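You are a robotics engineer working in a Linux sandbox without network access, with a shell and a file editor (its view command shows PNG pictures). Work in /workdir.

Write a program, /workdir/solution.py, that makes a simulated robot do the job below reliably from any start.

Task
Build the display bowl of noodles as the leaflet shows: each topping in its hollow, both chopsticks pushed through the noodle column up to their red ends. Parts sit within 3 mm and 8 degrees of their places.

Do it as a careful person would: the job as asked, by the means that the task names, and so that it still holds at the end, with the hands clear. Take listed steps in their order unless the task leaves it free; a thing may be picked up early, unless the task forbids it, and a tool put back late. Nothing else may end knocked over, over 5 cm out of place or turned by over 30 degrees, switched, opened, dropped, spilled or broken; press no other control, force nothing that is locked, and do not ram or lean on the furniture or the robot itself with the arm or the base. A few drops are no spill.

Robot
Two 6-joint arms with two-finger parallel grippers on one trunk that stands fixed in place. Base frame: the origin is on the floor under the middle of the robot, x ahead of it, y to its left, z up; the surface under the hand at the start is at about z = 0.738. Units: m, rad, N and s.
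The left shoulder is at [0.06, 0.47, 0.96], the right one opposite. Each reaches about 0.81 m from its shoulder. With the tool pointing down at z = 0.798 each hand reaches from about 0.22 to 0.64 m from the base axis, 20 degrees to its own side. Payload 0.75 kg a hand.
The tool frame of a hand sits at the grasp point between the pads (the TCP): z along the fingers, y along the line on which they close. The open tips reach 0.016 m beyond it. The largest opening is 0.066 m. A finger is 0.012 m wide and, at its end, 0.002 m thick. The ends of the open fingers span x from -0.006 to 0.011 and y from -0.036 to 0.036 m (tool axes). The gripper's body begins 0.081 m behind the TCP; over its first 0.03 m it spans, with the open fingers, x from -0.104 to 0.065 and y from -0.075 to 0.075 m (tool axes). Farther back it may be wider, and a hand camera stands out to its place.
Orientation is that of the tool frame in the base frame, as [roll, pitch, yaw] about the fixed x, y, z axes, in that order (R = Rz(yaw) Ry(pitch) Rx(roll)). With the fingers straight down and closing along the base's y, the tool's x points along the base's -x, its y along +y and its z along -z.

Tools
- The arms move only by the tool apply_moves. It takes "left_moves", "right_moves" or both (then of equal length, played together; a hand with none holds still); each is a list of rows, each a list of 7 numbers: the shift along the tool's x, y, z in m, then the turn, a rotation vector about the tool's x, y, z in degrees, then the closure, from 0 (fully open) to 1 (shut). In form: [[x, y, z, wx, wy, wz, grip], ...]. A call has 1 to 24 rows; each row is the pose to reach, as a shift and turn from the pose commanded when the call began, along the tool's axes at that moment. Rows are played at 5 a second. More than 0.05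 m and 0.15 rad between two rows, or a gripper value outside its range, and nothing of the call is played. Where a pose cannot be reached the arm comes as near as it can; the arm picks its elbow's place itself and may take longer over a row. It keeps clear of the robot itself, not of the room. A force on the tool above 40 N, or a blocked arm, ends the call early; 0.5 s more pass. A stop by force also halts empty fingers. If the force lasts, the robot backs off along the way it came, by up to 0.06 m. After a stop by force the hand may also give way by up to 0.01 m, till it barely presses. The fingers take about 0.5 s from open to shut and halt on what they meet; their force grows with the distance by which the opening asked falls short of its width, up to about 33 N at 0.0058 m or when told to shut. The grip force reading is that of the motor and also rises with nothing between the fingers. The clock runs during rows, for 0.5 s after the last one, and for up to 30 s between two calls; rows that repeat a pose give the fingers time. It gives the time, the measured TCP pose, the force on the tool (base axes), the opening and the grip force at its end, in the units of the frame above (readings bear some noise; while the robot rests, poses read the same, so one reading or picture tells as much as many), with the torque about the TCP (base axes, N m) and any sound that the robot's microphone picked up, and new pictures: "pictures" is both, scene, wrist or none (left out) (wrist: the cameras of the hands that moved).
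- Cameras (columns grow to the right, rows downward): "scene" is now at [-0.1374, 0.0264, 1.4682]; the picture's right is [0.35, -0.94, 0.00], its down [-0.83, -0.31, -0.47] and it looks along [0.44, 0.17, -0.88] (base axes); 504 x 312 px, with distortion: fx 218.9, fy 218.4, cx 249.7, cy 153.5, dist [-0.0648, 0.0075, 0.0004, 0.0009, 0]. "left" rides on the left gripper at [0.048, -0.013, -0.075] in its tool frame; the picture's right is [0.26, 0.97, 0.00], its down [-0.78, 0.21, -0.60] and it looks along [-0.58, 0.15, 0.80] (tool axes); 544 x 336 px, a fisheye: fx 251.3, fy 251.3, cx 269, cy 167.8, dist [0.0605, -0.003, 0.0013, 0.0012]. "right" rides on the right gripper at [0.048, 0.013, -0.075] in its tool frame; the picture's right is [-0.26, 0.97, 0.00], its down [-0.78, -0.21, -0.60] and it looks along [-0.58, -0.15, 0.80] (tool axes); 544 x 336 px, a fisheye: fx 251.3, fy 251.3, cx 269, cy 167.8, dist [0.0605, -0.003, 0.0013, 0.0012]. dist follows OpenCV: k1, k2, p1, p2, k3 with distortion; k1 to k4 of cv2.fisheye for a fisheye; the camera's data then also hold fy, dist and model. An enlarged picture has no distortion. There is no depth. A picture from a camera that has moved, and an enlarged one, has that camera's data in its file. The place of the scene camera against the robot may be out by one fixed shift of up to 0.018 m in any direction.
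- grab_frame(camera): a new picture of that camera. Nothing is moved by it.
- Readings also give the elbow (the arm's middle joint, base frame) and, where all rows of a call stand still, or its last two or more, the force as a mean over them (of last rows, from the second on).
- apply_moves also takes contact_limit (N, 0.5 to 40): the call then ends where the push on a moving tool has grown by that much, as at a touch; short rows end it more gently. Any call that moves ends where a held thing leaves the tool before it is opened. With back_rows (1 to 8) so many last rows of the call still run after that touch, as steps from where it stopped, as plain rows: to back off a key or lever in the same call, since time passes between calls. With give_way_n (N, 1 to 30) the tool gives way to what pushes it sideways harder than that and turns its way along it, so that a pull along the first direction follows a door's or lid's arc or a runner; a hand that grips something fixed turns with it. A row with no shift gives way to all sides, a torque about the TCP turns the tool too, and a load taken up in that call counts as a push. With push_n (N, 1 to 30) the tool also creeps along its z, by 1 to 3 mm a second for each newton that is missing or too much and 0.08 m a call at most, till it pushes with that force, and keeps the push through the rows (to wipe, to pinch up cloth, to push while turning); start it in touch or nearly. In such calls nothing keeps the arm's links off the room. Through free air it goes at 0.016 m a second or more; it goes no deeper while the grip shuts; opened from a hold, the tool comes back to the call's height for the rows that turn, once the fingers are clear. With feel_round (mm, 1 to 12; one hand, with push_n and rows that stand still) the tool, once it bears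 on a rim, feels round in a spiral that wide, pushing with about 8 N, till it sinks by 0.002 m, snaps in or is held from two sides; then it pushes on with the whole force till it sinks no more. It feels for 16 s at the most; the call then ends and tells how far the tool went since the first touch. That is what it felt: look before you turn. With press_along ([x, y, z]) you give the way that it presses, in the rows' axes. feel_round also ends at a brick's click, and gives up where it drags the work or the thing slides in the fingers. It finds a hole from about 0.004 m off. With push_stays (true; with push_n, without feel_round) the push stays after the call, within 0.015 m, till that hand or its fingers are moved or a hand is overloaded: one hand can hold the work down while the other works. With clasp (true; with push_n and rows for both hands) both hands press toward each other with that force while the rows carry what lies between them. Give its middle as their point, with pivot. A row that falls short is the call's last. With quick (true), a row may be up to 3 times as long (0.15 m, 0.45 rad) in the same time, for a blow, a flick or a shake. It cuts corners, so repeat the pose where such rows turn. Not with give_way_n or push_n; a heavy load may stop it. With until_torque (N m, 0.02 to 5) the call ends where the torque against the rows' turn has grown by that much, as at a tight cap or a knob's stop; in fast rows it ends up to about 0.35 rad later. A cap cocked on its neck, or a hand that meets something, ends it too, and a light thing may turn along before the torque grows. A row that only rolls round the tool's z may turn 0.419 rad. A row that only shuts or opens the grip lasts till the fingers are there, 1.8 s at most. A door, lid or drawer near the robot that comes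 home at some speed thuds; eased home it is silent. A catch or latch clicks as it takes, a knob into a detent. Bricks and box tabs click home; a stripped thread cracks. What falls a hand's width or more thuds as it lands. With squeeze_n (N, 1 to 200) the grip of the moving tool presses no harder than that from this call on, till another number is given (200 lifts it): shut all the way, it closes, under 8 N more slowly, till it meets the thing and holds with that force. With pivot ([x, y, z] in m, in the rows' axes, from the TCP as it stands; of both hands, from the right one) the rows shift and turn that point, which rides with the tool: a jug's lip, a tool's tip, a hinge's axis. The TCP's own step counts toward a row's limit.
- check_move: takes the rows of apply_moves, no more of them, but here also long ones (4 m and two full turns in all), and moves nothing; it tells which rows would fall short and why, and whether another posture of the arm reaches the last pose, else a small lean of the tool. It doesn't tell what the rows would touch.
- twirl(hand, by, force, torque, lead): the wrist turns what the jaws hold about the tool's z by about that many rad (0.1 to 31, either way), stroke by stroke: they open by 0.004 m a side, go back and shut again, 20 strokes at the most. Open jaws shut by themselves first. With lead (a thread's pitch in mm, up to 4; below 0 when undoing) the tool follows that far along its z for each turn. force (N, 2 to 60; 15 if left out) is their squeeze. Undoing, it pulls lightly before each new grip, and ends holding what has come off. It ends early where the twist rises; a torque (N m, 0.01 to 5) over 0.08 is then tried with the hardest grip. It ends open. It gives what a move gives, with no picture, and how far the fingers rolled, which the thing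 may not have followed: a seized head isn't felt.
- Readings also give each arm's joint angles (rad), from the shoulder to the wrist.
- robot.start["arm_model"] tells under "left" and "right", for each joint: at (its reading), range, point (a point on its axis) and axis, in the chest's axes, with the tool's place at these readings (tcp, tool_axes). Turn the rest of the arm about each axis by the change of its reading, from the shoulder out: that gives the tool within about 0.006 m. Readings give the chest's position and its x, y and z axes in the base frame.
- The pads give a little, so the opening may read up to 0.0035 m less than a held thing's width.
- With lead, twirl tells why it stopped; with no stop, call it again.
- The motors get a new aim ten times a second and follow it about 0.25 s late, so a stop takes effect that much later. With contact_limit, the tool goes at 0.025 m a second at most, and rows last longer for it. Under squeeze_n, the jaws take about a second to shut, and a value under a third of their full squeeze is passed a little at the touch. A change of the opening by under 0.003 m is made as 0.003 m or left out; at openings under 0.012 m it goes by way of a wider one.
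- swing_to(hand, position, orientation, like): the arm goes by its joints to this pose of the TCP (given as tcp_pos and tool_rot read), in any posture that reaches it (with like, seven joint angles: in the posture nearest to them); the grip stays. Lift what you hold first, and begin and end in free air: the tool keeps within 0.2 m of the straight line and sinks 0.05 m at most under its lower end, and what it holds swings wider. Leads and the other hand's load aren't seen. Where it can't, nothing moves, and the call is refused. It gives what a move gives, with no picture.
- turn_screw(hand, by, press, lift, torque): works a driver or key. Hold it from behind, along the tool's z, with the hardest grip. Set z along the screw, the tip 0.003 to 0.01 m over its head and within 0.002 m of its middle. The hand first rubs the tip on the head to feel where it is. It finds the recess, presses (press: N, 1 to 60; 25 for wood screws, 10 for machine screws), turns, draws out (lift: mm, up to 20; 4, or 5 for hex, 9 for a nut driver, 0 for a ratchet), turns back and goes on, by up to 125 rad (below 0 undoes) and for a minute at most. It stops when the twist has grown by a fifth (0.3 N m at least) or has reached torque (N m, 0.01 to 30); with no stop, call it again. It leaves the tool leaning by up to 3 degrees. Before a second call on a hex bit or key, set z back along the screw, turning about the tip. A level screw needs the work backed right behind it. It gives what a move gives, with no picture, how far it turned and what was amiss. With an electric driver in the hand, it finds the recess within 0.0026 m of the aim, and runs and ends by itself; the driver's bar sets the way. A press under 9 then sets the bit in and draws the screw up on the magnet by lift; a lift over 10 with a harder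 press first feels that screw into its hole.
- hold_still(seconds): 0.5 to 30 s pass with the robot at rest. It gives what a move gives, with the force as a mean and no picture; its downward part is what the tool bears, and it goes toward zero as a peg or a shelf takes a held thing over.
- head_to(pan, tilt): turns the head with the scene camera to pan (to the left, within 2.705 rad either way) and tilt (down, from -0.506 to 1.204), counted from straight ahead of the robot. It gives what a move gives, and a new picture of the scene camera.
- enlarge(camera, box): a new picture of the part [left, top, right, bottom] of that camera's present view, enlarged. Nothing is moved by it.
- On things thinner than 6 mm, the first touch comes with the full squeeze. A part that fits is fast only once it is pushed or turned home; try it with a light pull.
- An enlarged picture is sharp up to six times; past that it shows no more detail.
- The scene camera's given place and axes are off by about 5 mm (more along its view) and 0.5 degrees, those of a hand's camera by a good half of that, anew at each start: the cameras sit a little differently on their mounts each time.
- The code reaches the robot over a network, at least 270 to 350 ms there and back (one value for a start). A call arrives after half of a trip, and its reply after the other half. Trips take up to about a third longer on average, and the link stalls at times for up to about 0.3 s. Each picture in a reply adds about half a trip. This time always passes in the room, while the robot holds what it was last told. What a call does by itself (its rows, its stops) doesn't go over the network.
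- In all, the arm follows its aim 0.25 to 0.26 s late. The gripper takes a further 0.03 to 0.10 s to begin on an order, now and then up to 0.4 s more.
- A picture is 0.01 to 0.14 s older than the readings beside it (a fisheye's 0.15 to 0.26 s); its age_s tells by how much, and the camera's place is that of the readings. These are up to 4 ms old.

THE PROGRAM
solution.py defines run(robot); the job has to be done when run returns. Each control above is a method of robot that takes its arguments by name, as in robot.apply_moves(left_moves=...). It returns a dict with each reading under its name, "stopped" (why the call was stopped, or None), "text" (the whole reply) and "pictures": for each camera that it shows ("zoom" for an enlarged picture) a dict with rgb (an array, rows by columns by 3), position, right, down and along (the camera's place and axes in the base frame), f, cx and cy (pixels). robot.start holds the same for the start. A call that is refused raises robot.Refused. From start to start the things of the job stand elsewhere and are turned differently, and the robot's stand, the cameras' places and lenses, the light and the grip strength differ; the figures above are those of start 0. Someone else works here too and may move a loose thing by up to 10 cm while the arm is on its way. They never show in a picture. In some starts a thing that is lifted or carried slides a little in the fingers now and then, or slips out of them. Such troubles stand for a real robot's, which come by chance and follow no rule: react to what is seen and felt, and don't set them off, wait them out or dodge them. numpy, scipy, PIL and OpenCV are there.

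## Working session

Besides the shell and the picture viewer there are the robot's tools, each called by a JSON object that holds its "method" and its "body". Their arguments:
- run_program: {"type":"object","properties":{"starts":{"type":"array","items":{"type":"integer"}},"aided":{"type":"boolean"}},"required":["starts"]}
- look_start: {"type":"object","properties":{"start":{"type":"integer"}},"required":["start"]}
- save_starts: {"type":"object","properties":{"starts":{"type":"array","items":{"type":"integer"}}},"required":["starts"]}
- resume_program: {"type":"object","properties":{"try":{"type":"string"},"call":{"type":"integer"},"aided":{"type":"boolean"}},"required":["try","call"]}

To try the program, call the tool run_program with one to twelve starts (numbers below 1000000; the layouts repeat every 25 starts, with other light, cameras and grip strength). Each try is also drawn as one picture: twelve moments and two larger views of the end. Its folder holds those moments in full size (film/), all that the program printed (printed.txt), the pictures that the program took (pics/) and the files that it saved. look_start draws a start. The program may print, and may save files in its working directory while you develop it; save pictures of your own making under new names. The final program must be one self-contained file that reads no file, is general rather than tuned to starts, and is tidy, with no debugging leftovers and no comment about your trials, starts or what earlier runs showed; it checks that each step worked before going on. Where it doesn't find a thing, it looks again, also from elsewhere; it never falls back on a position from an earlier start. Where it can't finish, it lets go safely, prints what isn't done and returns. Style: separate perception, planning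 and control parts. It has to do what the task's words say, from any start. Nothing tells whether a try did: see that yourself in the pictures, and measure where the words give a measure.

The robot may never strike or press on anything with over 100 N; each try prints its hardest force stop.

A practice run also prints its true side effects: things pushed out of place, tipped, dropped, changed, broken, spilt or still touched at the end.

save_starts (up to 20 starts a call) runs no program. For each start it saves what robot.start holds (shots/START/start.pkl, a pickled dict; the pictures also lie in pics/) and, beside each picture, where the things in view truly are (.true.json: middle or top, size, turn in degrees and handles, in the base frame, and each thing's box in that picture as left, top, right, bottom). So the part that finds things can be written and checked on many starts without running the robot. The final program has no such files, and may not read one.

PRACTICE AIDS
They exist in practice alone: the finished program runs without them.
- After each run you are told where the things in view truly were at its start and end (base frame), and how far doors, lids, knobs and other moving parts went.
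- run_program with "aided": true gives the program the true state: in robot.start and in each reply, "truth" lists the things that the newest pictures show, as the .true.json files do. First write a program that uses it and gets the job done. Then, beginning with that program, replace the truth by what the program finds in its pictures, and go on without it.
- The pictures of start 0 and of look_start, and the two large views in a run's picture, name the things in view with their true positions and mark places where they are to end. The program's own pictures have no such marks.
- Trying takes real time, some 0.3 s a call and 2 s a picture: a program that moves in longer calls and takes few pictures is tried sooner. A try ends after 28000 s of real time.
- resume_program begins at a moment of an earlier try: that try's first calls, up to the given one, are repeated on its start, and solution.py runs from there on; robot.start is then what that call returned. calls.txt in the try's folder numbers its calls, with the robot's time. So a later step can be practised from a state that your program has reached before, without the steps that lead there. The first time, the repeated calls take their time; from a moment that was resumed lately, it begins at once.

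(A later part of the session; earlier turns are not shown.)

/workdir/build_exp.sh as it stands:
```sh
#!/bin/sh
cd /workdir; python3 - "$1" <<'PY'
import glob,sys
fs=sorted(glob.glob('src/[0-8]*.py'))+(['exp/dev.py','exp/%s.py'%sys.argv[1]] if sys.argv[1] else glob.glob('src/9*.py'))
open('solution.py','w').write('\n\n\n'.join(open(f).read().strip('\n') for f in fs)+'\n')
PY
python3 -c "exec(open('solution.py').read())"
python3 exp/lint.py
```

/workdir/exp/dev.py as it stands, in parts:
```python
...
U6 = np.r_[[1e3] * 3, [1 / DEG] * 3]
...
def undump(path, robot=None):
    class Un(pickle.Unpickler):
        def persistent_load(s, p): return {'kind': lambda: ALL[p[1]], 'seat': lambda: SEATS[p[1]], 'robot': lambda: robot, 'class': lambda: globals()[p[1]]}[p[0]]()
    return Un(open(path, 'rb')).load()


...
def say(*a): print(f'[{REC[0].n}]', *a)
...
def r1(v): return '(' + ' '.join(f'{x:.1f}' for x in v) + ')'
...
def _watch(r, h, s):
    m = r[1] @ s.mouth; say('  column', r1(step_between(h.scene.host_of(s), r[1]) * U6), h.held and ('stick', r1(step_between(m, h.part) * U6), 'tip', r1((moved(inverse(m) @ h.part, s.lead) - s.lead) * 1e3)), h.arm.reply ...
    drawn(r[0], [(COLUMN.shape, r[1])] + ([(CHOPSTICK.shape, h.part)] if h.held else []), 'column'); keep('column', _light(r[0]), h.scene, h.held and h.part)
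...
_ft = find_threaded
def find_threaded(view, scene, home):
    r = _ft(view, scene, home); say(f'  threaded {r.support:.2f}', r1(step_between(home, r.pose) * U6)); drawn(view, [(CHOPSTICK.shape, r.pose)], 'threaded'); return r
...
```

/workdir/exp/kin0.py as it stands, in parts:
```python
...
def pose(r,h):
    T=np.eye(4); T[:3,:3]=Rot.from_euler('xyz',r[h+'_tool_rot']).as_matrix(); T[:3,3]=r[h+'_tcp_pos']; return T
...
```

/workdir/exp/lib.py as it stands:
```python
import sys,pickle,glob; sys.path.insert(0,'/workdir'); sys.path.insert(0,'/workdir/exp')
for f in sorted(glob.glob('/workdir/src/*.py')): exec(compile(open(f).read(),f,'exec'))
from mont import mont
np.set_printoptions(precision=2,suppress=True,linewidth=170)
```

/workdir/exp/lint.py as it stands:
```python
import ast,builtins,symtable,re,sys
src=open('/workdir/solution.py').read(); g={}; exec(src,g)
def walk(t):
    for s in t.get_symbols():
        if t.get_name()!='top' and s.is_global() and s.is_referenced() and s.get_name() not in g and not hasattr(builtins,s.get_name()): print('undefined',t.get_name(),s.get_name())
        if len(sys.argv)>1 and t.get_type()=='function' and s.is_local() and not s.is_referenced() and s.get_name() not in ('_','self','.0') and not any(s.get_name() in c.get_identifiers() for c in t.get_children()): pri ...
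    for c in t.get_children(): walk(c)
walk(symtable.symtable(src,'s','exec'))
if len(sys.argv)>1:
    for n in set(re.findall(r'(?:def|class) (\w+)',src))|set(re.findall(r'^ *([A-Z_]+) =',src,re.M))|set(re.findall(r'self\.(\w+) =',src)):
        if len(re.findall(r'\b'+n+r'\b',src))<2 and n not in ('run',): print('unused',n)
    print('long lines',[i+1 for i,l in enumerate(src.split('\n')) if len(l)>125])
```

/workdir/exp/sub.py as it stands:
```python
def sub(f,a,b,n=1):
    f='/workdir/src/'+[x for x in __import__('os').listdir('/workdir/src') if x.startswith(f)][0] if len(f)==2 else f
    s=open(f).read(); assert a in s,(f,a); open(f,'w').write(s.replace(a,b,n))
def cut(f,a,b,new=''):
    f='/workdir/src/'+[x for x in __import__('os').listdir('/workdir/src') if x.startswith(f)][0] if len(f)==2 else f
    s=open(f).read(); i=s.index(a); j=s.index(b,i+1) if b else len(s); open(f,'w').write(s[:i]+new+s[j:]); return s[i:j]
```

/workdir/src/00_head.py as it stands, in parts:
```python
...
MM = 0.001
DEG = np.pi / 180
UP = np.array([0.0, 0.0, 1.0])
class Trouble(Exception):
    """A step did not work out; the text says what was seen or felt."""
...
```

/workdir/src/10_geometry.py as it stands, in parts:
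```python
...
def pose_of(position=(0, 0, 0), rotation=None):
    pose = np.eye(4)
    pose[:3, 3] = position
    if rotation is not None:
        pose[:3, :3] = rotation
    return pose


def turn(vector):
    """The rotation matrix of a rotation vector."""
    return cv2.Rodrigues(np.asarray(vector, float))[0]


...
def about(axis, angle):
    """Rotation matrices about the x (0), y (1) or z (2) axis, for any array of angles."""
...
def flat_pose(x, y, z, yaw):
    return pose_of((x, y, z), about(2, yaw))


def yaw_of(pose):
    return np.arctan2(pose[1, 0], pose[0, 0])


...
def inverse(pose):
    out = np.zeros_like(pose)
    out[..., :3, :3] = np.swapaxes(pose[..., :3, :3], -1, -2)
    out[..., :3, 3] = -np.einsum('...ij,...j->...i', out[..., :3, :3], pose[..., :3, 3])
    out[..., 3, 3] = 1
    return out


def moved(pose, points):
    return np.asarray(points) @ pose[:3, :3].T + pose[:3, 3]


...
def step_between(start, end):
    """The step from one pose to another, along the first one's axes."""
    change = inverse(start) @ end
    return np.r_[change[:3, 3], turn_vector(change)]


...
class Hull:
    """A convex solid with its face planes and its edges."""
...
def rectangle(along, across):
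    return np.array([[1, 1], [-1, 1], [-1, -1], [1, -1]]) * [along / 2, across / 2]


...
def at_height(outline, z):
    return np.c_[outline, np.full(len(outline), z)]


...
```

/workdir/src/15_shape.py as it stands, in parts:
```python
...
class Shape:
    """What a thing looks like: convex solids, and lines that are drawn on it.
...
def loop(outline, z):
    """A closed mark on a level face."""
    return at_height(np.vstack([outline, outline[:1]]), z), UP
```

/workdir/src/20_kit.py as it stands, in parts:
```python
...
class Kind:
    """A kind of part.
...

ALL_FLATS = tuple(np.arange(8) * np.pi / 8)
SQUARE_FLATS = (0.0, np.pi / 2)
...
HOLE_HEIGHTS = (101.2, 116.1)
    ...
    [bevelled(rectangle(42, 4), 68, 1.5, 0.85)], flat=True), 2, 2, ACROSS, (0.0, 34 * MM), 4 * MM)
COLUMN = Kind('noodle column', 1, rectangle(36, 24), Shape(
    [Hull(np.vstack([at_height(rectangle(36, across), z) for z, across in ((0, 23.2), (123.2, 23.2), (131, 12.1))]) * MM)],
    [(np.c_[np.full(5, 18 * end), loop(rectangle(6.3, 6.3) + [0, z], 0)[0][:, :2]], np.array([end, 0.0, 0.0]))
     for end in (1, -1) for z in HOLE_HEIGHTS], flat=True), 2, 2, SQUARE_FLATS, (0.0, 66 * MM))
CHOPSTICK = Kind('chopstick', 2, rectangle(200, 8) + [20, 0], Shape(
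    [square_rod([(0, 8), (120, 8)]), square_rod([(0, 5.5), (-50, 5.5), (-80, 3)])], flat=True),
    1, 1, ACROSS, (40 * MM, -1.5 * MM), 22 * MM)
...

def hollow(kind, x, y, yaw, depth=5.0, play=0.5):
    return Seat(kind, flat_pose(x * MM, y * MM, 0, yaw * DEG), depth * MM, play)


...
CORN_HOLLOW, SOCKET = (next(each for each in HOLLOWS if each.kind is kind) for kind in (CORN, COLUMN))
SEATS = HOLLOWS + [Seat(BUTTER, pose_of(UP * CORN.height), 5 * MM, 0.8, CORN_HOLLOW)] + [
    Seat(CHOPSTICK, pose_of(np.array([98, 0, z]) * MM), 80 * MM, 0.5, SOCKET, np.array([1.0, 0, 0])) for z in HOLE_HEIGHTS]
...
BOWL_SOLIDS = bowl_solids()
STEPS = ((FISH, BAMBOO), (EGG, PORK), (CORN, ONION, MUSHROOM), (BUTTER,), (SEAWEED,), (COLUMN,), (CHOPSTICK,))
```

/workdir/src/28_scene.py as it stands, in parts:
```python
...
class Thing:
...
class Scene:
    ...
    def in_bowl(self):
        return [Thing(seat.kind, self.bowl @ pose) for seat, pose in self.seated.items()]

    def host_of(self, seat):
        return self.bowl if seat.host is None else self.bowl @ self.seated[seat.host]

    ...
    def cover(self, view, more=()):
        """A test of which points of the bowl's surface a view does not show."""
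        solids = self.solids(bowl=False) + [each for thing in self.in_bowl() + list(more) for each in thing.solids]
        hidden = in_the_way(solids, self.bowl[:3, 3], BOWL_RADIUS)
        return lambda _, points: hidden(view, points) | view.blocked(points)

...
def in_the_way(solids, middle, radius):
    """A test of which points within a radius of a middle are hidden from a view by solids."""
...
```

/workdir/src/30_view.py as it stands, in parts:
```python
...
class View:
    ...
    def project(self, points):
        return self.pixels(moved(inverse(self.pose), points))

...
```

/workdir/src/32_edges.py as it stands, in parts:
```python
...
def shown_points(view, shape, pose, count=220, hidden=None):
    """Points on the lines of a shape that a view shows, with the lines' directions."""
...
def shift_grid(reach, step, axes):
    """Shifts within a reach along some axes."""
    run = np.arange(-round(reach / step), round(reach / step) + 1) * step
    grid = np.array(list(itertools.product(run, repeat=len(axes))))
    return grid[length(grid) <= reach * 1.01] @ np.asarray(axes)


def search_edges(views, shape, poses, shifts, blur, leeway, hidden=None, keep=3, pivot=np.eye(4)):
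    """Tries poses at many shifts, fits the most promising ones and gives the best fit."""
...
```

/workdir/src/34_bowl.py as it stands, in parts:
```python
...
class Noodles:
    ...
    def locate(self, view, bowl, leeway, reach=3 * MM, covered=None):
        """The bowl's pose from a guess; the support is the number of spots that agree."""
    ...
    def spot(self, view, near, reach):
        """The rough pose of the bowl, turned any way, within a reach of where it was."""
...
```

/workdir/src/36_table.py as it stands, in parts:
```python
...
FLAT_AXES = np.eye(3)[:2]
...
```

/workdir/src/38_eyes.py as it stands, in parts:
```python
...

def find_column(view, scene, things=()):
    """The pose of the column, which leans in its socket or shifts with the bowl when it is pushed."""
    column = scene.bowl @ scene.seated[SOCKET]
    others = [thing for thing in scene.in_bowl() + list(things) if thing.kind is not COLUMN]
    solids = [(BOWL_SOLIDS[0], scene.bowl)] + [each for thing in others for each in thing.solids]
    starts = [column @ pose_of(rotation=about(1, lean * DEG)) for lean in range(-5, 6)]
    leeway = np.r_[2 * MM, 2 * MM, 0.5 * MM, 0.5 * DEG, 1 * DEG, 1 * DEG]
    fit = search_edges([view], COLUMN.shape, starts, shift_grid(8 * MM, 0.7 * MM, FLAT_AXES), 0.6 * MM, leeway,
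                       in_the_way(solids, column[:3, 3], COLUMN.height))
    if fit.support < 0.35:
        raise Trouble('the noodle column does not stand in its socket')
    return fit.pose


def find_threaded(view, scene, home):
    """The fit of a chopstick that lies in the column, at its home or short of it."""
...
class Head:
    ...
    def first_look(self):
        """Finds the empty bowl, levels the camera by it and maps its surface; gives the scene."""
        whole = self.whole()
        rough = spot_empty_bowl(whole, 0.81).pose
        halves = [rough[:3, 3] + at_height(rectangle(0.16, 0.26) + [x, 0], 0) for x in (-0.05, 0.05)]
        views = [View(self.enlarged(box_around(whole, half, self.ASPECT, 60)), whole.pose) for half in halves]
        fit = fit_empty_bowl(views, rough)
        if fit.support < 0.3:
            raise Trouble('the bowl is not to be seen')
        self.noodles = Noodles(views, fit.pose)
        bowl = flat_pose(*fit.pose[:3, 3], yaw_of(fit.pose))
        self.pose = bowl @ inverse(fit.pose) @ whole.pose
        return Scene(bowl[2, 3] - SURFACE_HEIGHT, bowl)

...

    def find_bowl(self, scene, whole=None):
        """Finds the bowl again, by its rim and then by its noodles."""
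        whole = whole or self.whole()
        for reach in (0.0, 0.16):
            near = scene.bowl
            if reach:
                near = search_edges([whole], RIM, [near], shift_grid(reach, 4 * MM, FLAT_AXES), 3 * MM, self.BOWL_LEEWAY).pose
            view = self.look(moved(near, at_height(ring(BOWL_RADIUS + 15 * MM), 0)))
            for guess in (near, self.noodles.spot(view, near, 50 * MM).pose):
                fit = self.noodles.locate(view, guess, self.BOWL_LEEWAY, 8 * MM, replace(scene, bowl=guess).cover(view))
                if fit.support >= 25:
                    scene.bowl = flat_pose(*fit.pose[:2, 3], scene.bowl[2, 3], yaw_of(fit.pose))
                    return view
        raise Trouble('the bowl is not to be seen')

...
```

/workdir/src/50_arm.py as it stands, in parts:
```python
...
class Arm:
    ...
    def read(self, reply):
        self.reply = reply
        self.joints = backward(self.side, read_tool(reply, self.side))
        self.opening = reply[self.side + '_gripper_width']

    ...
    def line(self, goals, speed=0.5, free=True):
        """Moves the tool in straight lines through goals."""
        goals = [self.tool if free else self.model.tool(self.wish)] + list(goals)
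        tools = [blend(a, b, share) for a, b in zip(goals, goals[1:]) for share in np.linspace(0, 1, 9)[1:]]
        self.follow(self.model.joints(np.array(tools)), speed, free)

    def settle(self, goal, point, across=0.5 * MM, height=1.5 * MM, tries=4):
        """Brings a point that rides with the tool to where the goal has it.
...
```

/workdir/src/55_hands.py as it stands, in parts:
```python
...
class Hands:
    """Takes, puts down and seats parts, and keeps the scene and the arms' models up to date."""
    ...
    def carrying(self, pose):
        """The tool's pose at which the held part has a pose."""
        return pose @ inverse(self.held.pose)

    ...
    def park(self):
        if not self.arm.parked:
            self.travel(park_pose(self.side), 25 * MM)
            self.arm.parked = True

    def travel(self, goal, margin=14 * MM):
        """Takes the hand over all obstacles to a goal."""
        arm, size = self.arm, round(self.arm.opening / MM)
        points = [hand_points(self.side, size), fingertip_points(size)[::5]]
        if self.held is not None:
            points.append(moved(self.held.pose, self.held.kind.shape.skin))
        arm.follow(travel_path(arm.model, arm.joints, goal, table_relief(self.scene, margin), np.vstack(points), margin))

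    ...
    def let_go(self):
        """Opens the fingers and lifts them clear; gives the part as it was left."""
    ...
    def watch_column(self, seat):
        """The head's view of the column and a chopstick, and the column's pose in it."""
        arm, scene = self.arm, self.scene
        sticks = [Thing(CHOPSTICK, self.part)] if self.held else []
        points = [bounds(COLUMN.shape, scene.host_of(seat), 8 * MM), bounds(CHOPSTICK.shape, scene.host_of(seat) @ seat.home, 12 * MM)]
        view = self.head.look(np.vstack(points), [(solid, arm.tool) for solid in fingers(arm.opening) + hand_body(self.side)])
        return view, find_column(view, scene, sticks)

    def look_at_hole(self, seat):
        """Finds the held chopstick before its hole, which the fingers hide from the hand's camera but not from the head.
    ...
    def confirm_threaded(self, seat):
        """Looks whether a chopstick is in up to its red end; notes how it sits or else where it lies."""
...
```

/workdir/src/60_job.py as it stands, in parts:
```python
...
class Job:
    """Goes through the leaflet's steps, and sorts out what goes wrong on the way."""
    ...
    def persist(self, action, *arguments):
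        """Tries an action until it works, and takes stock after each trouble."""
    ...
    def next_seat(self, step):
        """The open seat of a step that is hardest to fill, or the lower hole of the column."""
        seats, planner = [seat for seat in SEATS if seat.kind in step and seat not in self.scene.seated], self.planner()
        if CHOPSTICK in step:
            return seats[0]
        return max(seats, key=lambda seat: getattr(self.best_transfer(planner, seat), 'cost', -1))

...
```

View /tmp/m.png

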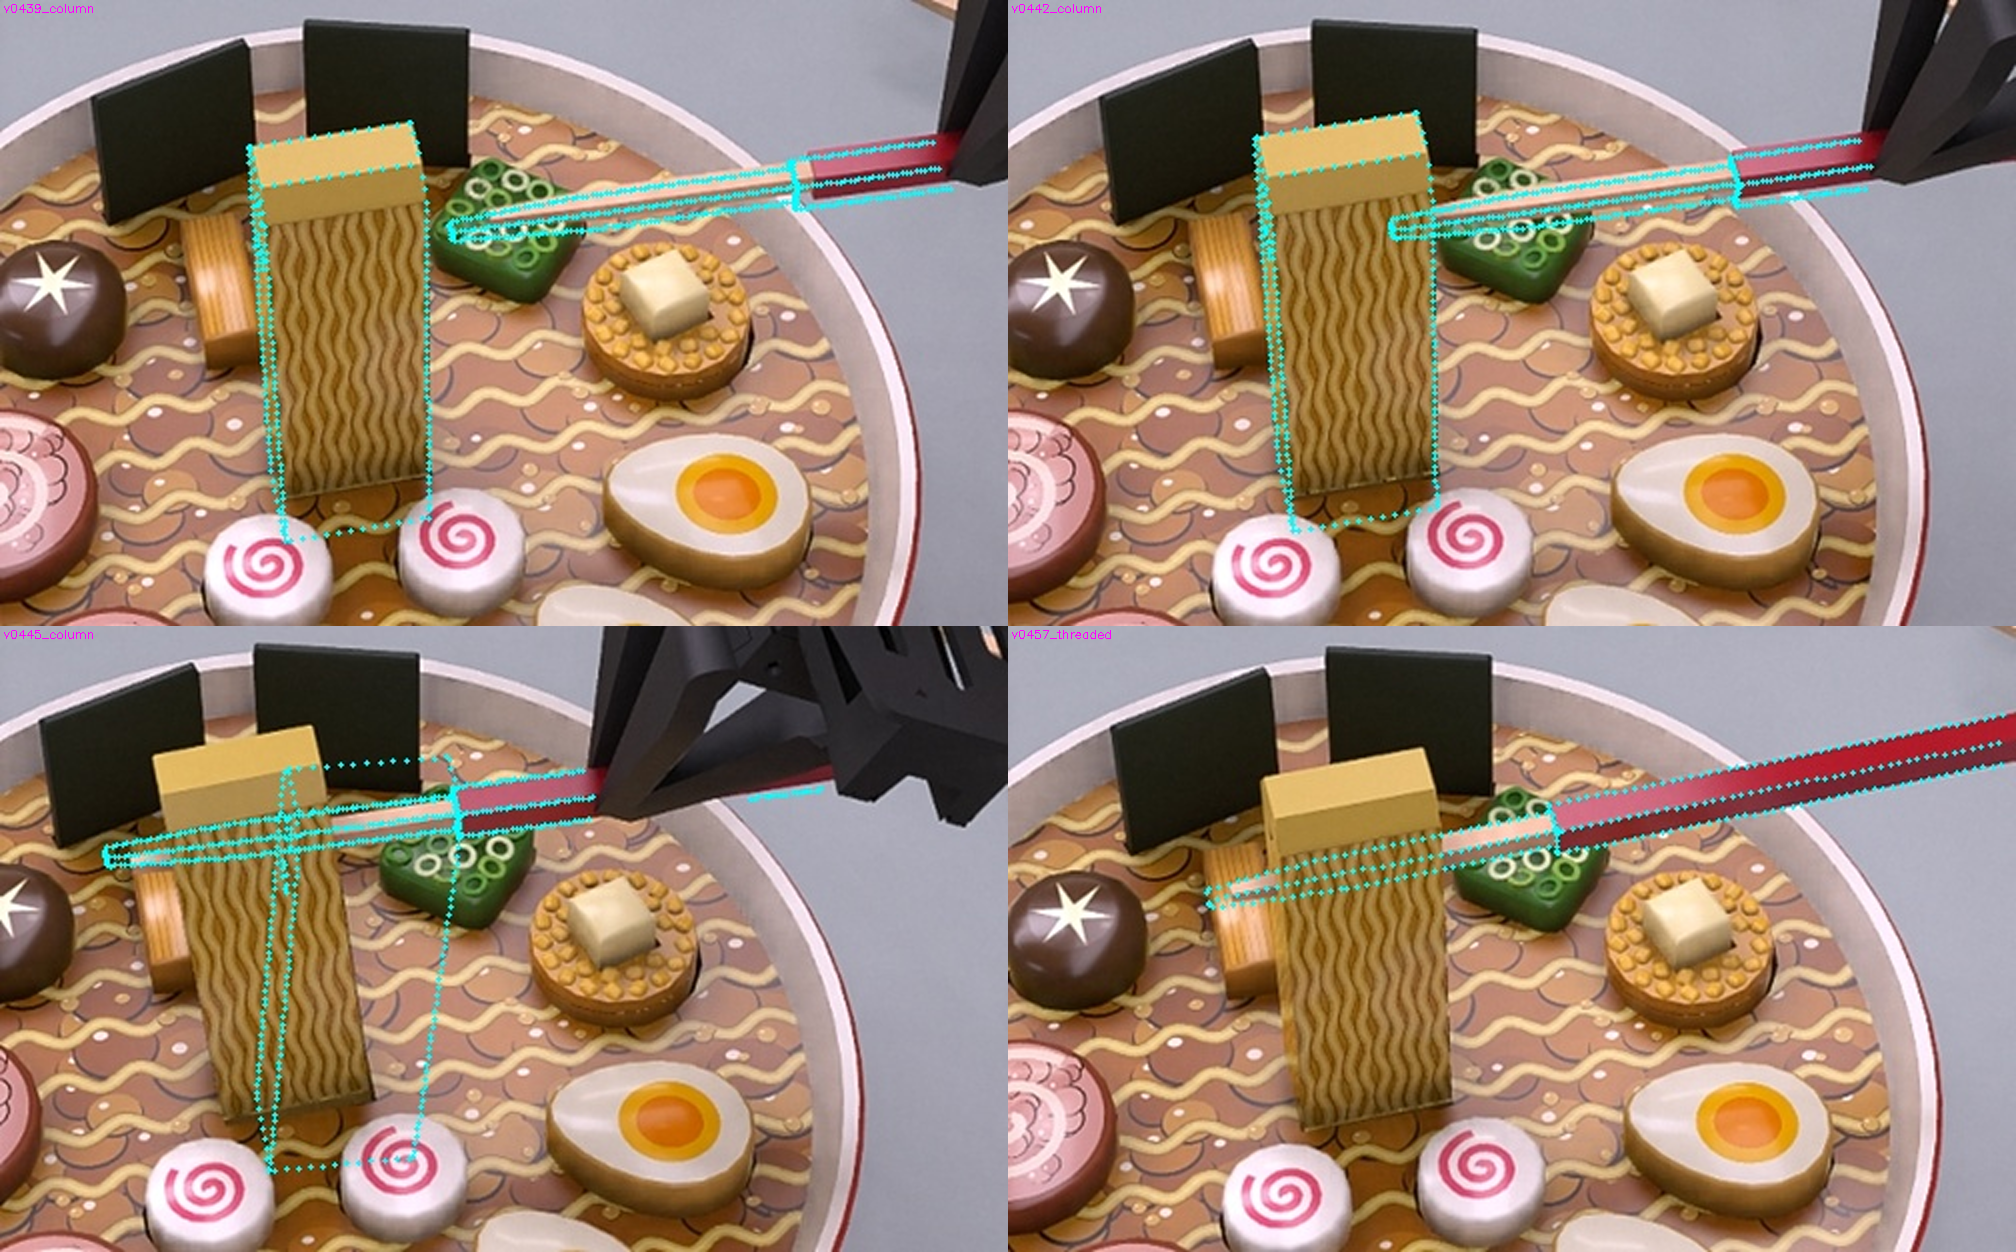

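```bash
cd /workdir && cat exp/devlib.py exp/sub.py; cat > exp/t_c1.py <<'E'
exec(open('/workdir/exp/devlib.py').read())
n, job, more = undump('/workdir/runs/019_start17/snap429.pkl')
head = job.hands.head
ims=[]
for k in (439,442,445,447,449,457):
    view, scene, part = undump(f'/workdir/runs/019_start17/d0{k}_column.pkl')
    sticks=[Thing(CHOPSTICK, part)] if part is not None else []
    fit = head.noodles.locate(view, scene.bowl, head.BOWL_LEEWAY, 25*MM, scene.cover(view, sticks))
    print(k,'bowl',fit.support, r1(step_between(scene.bowl, fit.pose)*U6))
    scene.bowl = fit.pose
    home = scene.bowl @ SOCKET.home
    sh = COLUMN.shape
    marks=[(np.array([[-18, 11.6*s, 123.2],[18, 11.6*s,123.2]]), np.array([0,s,0.])) for s in (1,-1)]
    sh2 = Shape(sh.solids, marks, flat=True)
    others = [t for t in scene.in_bowl() + sticks if t.kind is not COLUMN]
    solids = [(BOWL_SOLIDS[0], scene.bowl)] + [e for t in others for e in t.solids]
    hid = in_the_way(solids, home[:3, 3], COLUMN.height)
    starts = [home @ pose_of((0,0,18*MM*abs(np.sin(l*DEG))),about(1, l * DEG)@about(0,s*DEG)) for l in np.arange(-7, 3, .5) for s in np.arange(-4,4.1,1)]
    f = search_edges([view], sh2, starts, shift_grid(1*MM,.5*MM,FLAT_AXES), .6*MM, np.r_[.5*MM,.5*MM,1*MM,1*DEG,1*DEG,1*DEG], hid)
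    print('   col', round(f.support,2), r1(step_between(home, f.pose)*U6), 'sd', r1(np.sqrt(np.diag(f.spread))*U6))
    im = cv2.resize(np.ascontiguousarray(view.rgb[..., ::-1]),None,fx=3,fy=3,interpolation=cv2.INTER_CUBIC)
    for p in view.project(moved(f.pose, shown_points(view, sh2, f.pose, 120, hid)[0])): cv2.circle(im, tuple(np.round(p*3+1).astype(int).tolist()), 1, (255,255,0), -1)
    if part is not None:
        print('   stick by hand vs bowl', r1(step_between(home@SEATS[16].mouth, part)*U6))
    ims.append(im[100:850,150:800])
cv2.imwrite('/tmp/m.png', np.vstack([np.hstack(ims[:3]),np.hstack(ims[3:])]))
E
python3 exp/t_c1.py
```

```text
exec(open('/workdir/exp/lib.py').read())
_s=open('/workdir/exp/dev.py').read(); exec(_s[:_s.index('def spy(')])
def sub(f,a,b,n=1):
    f='/workdir/src/'+[x for x in __import__('os').listdir('/workdir/src') if x.startswith(f)][0] if len(f)==2 else f
    s=open(f).read(); assert a in s,(f,a); open(f,'w').write(s.replace(a,b,n))
def cut(f,a,b,new=''):
    f='/workdir/src/'+[x for x in __import__('os').listdir('/workdir/src') if x.startswith(f)][0] if len(f)==2 else f
    s=open(f).read(); i=s.index(a); j=s.index(b,i+1) if b else len(s); open(f,'w').write(s[:i]+new+s[j:]); return s[i:j]Traceback (most recent call last):
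  File "/workdir/exp/t_c1.py", line 9, in <module>
    print(k,'bowl',fit.support, r1(step_between(scene.bowl, fit.pose)*U6))
                                ^^
NameError: name 'r1' is not defined
```

View /tmp/m.png

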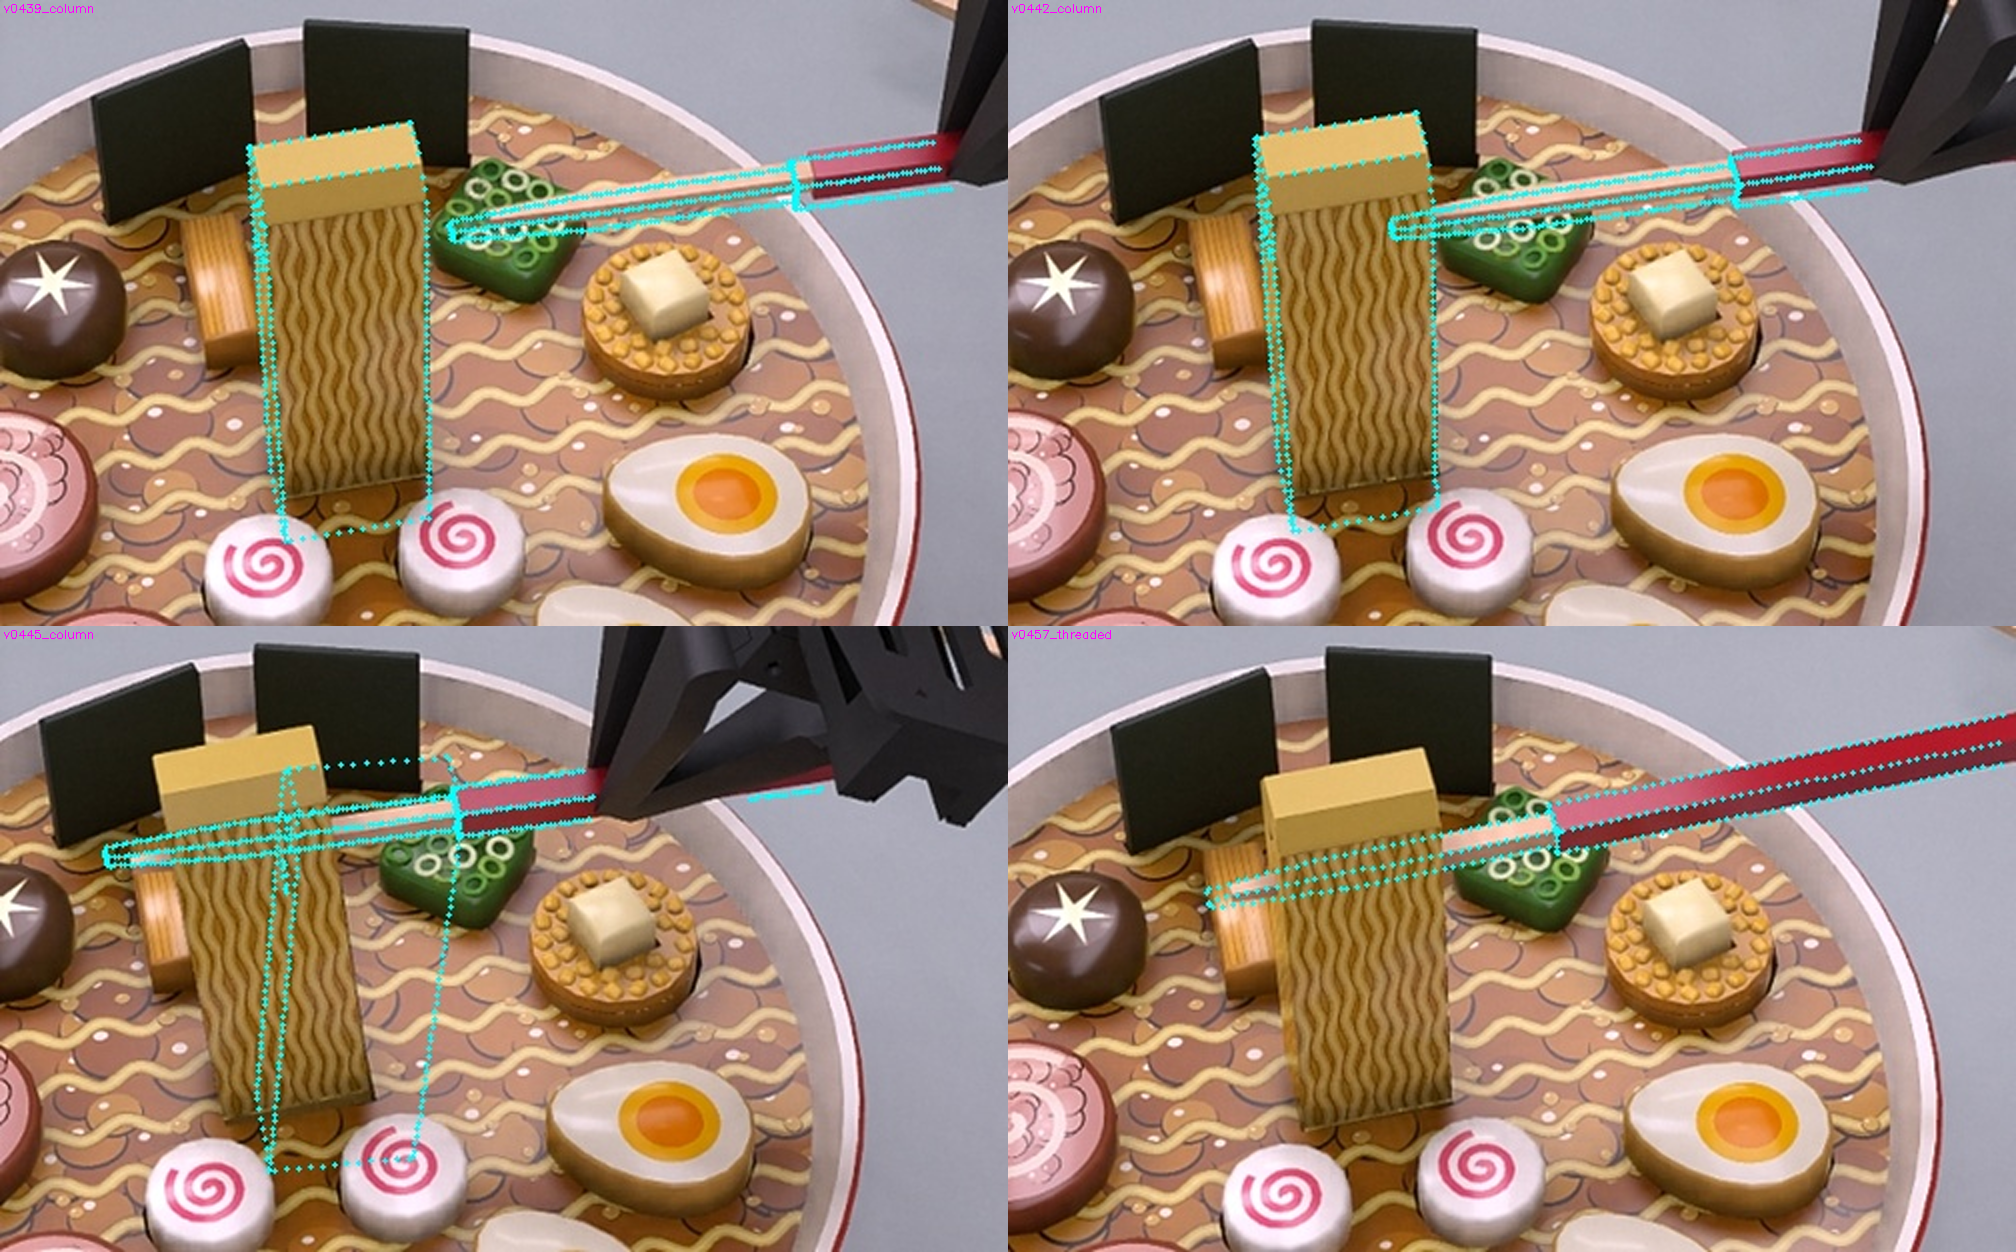

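```bash
cd /workdir && cat >> exp/devlib.py <<'E'

def r1(v): return '(' + ' '.join(f'{x:.1f}' for x in v) + ')'
E
python3 exp/t_c1.py
```

```text
439 bowl 236 (-0.6 0.2 0.2 0.1 0.0 0.8)
   col 0.67 (0.1 0.9 -0.1 0.2 -0.1 0.2) sd (0.3 0.5 0.9 0.4 0.2 0.6)
   stick by hand vs bowl (7.4 -4.0 -2.3 0.1 0.1 -2.0)
442 bowl 243 (-0.6 0.2 0.2 0.1 0.0 0.8)
   col 0.68 (-0.0 -0.1 -0.1 -1.6 0.0 0.3) sd (0.3 0.5 0.9 0.4 0.2 0.6)
   stick by hand vs bowl (-7.7 -0.4 -1.6 0.2 0.3 -1.6)
445 bowl 104 (-13.9 3.1 0.2 0.1 -0.0 0.4)
   col 0.63 (-0.1 -1.0 0.9 -3.7 -3.2 0.1) sd (0.3 0.5 0.9 0.4 0.2 0.6)
   stick by hand vs bowl (-56.5 4.9 2.6 0.3 0.2 -1.8)
447 bowl 105 (-14.1 3.2 0.2 0.1 -0.0 0.4)
   col 0.65 (0.3 0.9 1.2 -3.8 -3.8 -0.0) sd (0.3 0.5 0.9 0.4 0.2 0.7)
   stick by hand vs bowl (-57.9 8.0 3.2 0.8 0.2 -1.9)
449 bowl 89 (-17.0 4.4 0.2 0.0 -0.0 1.0)
   col 0.64 (0.3 0.9 1.4 -3.8 -4.0 -0.1) sd (0.3 0.5 0.9 0.4 0.2 0.7)
   stick by hand vs bowl (-58.6 8.0 4.0 1.0 0.2 -2.5)
457 bowl 259 (0.1 -0.1 0.0 0.0 0.0 0.0)
   col 0.6 (0.2 0.9 0.1 0.3 -0.1 1.2) sd (0.3 0.5 0.9 0.4 0.2 0.6)
```

View /tmp/m.png

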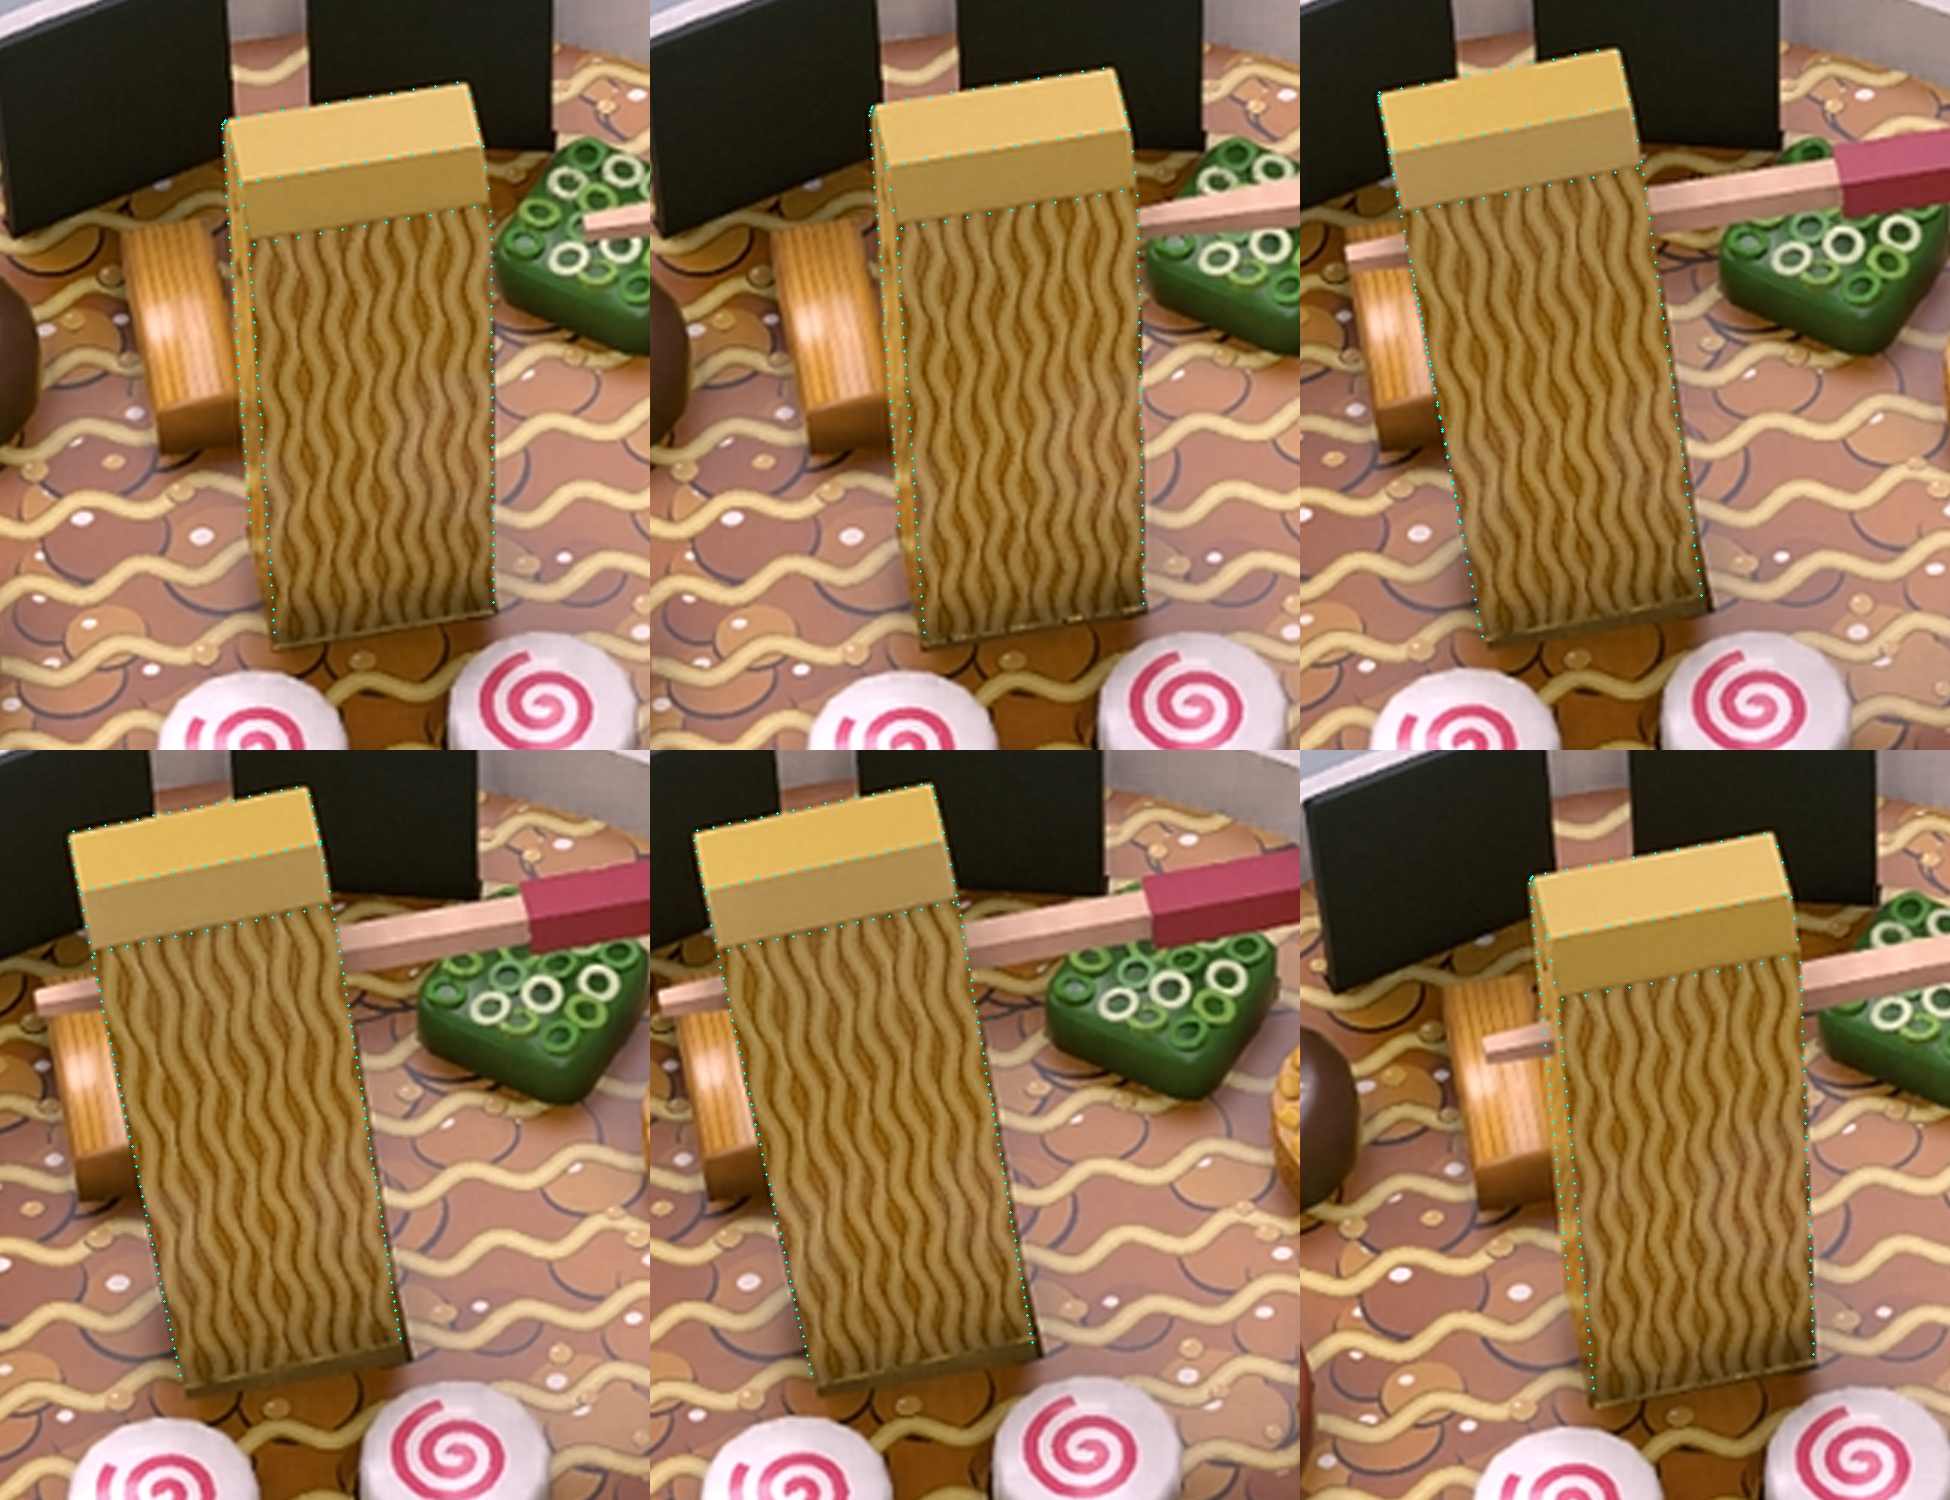

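```bash
cd /workdir && cat > /tmp/e.py <<'E'
exec(open('/workdir/exp/sub.py').read())
cut('20', "COLUMN = Kind(", "CHOPSTICK = Kind(", '''COLUMN = Kind('noodle column', 1, rectangle(36, 24), column_shape(), 2, 2, SQUARE_FLATS, (0.0, 66 * MM))
''')
sub('20', '''ALL_FLATS = tuple''', '''def column_shape():
    """A block with a plain cap and two holes through it."""
    levels = [at_height(rectangle(36, across), z) for z, across in ((0, 23.2), (123.2, 23.2), (131, 12.1))]
    marks = [(np.c_[np.full(5, 18 * end), loop(rectangle(6.3, 6.3) + [0, z], 0)[0][:, :2]], np.array([end, 0.0, 0.0]))
             for end in (1, -1) for z in HOLE_HEIGHTS]
    marks += [(levels[1][:2] * [1, side, 1], np.array([0.0, side, 0.0])) for side in (1, -1)]
    return Shape([Hull(np.vstack(levels) * MM)], marks, flat=True)


ALL_FLATS = tuple''')
cut('38', 'def find_column(', 'def find_threaded(', '''def find_column(view, scene, things=()):
    """The pose of the column, which leans in its socket when it is pushed."""
    home = scene.bowl @ SOCKET.home
    others = [thing for thing in scene.in_bowl() + list(things) if thing.kind is not COLUMN]
    solids = [(BOWL_SOLIDS[0], scene.bowl)] + [each for thing in others for each in thing.solids]
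    starts = [home @ leaning(COLUMN, tilt) for tilt in shift_grid(6 * DEG, 0.5 * DEG, FLAT_AXES)]
    leeway = np.r_[np.full(3, 0.5 * MM), np.full(3, 1 * DEG)]
    fit = search_edges([view], COLUMN.shape, starts, shift_grid(1 * MM, 0.5 * MM, FLAT_AXES), 0.6 * MM, leeway,
                       in_the_way(solids, home[:3, 3], COLUMN.height))
    if fit.support < 0.4:
        raise Trouble('the noodle column does not stand in its socket')
    return fit.pose


''')
sub('20', '''def hollow(kind''', '''def leaning(kind, tilt):
    """The pose of a part that is tilted by a rotation vector and still stands on the floor."""
    return pose_of(-UP * (kind.shape.corners @ turn(tilt)[2]).min(), turn(tilt))


def hollow(kind''')
sub('38', '''    def find_bowl(self, scene, whole=None):''', '''    def track_bowl(self, view, scene, guess, reach, things=()):
        """Notes where a view shows the bowl, past some things; tells whether it does."""
        fit = self.noodles.locate(view, guess, self.BOWL_LEEWAY, reach, replace(scene, bowl=guess).cover(view, things))
        if fit.support >= 25:
            scene.bowl = flat_pose(*fit.pose[:2, 3], scene.bowl[2, 3], yaw_of(fit.pose))
        return fit.support >= 25

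    def find_bowl(self, scene, whole=None):''')
cut('38', '''            for guess in (near, self.noodles.spot''', '''        raise Trouble('the bowl is not to be seen')

    def survey''', '''            if (self.track_bowl(view, scene, near, 8 * MM)
                    or self.track_bowl(view, scene, self.noodles.spot(view, near, 50 * MM).pose, 8 * MM)):
                return view
''')
sub('55', '''        return view, find_column(view, scene, sticks)''', '''        if not self.head.track_bowl(view, scene, scene.bowl, 15 * MM, sticks):
            raise Trouble('the bowl is not where it was')
        return view, find_column(view, scene, sticks)''')
sub('/workdir/exp/dev.py', "r1(step_between(h.scene.host_of(s), r[1]) * U6)", "r1(h.scene.bowl[:2, 3] * 1e3), r1(step_between(h.scene.bowl @ SOCKET.home, r[1]) * U6)")
E
python3 /tmp/e.py
cat > exp/x6.py <<'E'
LEAN = 3.5 * DEG
def thread(self, seat):
    arm, scene = self.arm, self.scene
    mouth = scene.bowl @ SOCKET.home @ seat.mouth
    def at(depth): return self.carrying(mouth @ pose_of(-seat.way * depth))
    self.travel(at(-20 * MM))
    arm.line([at(-7 * MM)], 0.3)
    mouth, column = self.look_at_hole(seat)
    offset = moved(mouth, seat.lead) - moved(column @ seat.mouth, seat.lead)
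    say('offset', offset * 1e3)
    lead = moved(mouth, seat.lead); mouth = pose_of(lead, scene.bowl[:3, :3]) @ pose_of(-seat.lead)
    home = inverse(scene.bowl) @ mouth @ inverse(seat.mouth)
    arm.settle(at(-3 * MM), moved(self.held.pose, seat.lead), 0.9 * MM, 0.8 * MM, 6)
    for depth in (6, 18, 30, 40, 50, 60, 70, 78, 82, 84):
        lean = LEAN * np.clip((depth - 6) / 30, 0, 1)
        goal = self.carrying(scene.bowl @ home @ leaning(COLUMN, [0, -lean, 0]) @ seat.mouth @ pose_of(-seat.way * depth * MM))
        arm.line([goal], 0.12, depth < 80)
        say('depth', depth, 'miss', r1(step_between(goal @ self.held.pose, self.part) * U6))
        self.watch_column(seat)
    self.let_go()
    self.confirm_threaded(seat)
Hands.thread = thread

def experiment(robot):
    n, job, more = undump('/workdir/runs/019_start17/snap429.pkl', robot); robot.n = n
    def stop(job): raise SystemError('stop at first trouble')
    Job.take_stock = stop
    for step in STEPS:
        while any(seat.kind in step and seat not in job.scene.seated for seat in SEATS):
            job.persist(job.fill, job.next_seat(step))
    job.hands.park()
E
./build_exp.sh x6
```

```text
(no output)
```

{"method": "resume_program", "body": {"try": "019_start17", "call": 429, "aided": true}}

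```text
start 17: the program ran to its end; ended at 930 s after 24 calls; force stops 0; side effects: model stick is still touched; picture: runs/020_start17/film.png
truly, at the start (base frame, m): red display bowl middle [0.442, 0.088, 0.782], turned -90.0 degrees; plastic pork slice middle [0.325, 0.387, 0.747], turned 66.0 degrees; plastic pork slice middle [0.483, 0.469, 0.747], turned 115.0 degrees; plastic pork slice middle [0.263, 0.477, 0.747], turned -5.0 degrees; plastic egg half middle [0.411, 0.349, 0.748], turned -14.0 degrees; plastic egg half middle [0.667, 0.33, 0.748], turned 52.0 degrees; plastic fish cake middle [0.402, 0.412, 0.747], turned 129.0 degrees; plastic fish cake middle [0.33, 0.526, 0.747], turned 133.0 degrees; plastic mushroom middle [0.57, 0.512, 0.75], turned 150.0 degrees; plastic sweetcorn heap middle [0.369, -0.292, 0.747], turned -7.0 degrees; plastic butter cube middle [0.578, -0.081, 0.747], turned 113.0 degrees; plastic spring onion heap middle [0.356, -0.119, 0.747], turned 179.0 degrees; plastic bamboo shoot middle [0.449, -0.094, 0.748], turned 129.0 degrees; plastic bamboo shoot middle [0.252, 0.076, 0.748], turned -32.0 degrees; plastic seaweed sheet middle [0.529, 0.309, 0.777], turned -86.0 degrees; plastic seaweed sheet middle [0.523, 0.388, 0.777], turned -86.0 degrees
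truly, at the end (base frame, m): red display bowl middle [0.353, 0.044, 0.782], turned -65.0 degrees; plastic pork slice middle [0.271, 0.015, 0.813], turned 58.0 degrees; plastic pork slice middle [0.322, 0.125, 0.813], turned 16.0 degrees; plastic pork slice middle [0.274, 0.081, 0.813], turned -52.0 degrees; plastic egg half middle [0.359, -0.041, 0.814], turned 94.0 degrees; plastic egg half middle [0.31, -0.031, 0.814], turned 60.0 degrees; plastic fish cake middle [0.334, 0.013, 0.813], turned 98.0 degrees; plastic fish cake middle [0.317, 0.055, 0.813], turned 143.0 degrees; plastic mushroom middle [0.38, 0.128, 0.816], turned 98.0 degrees; plastic sweetcorn heap middle [0.412, -0.021, 0.813], turned 132.0 degrees; plastic butter cube middle [0.412, -0.021, 0.824], turned 132.0 degrees; plastic spring onion heap middle [0.431, 0.023, 0.813], turned -16.0 degrees; plastic bamboo shoot middle [0.396, 0.089, 0.814], turned 25.0 degrees; plastic bamboo shoot middle [0.409, 0.061, 0.814], turned 25.0 degrees; plastic seaweed sheet middle [0.453, 0.06, 0.825], turned 99.0 degrees; plastic seaweed sheet middle [0.428, 0.109, 0.825], turned 131.0 degrees
Trouble: the bowl is not where it was; Traceback (most recent call last):;  calls 453 t 929.6 real 172
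```

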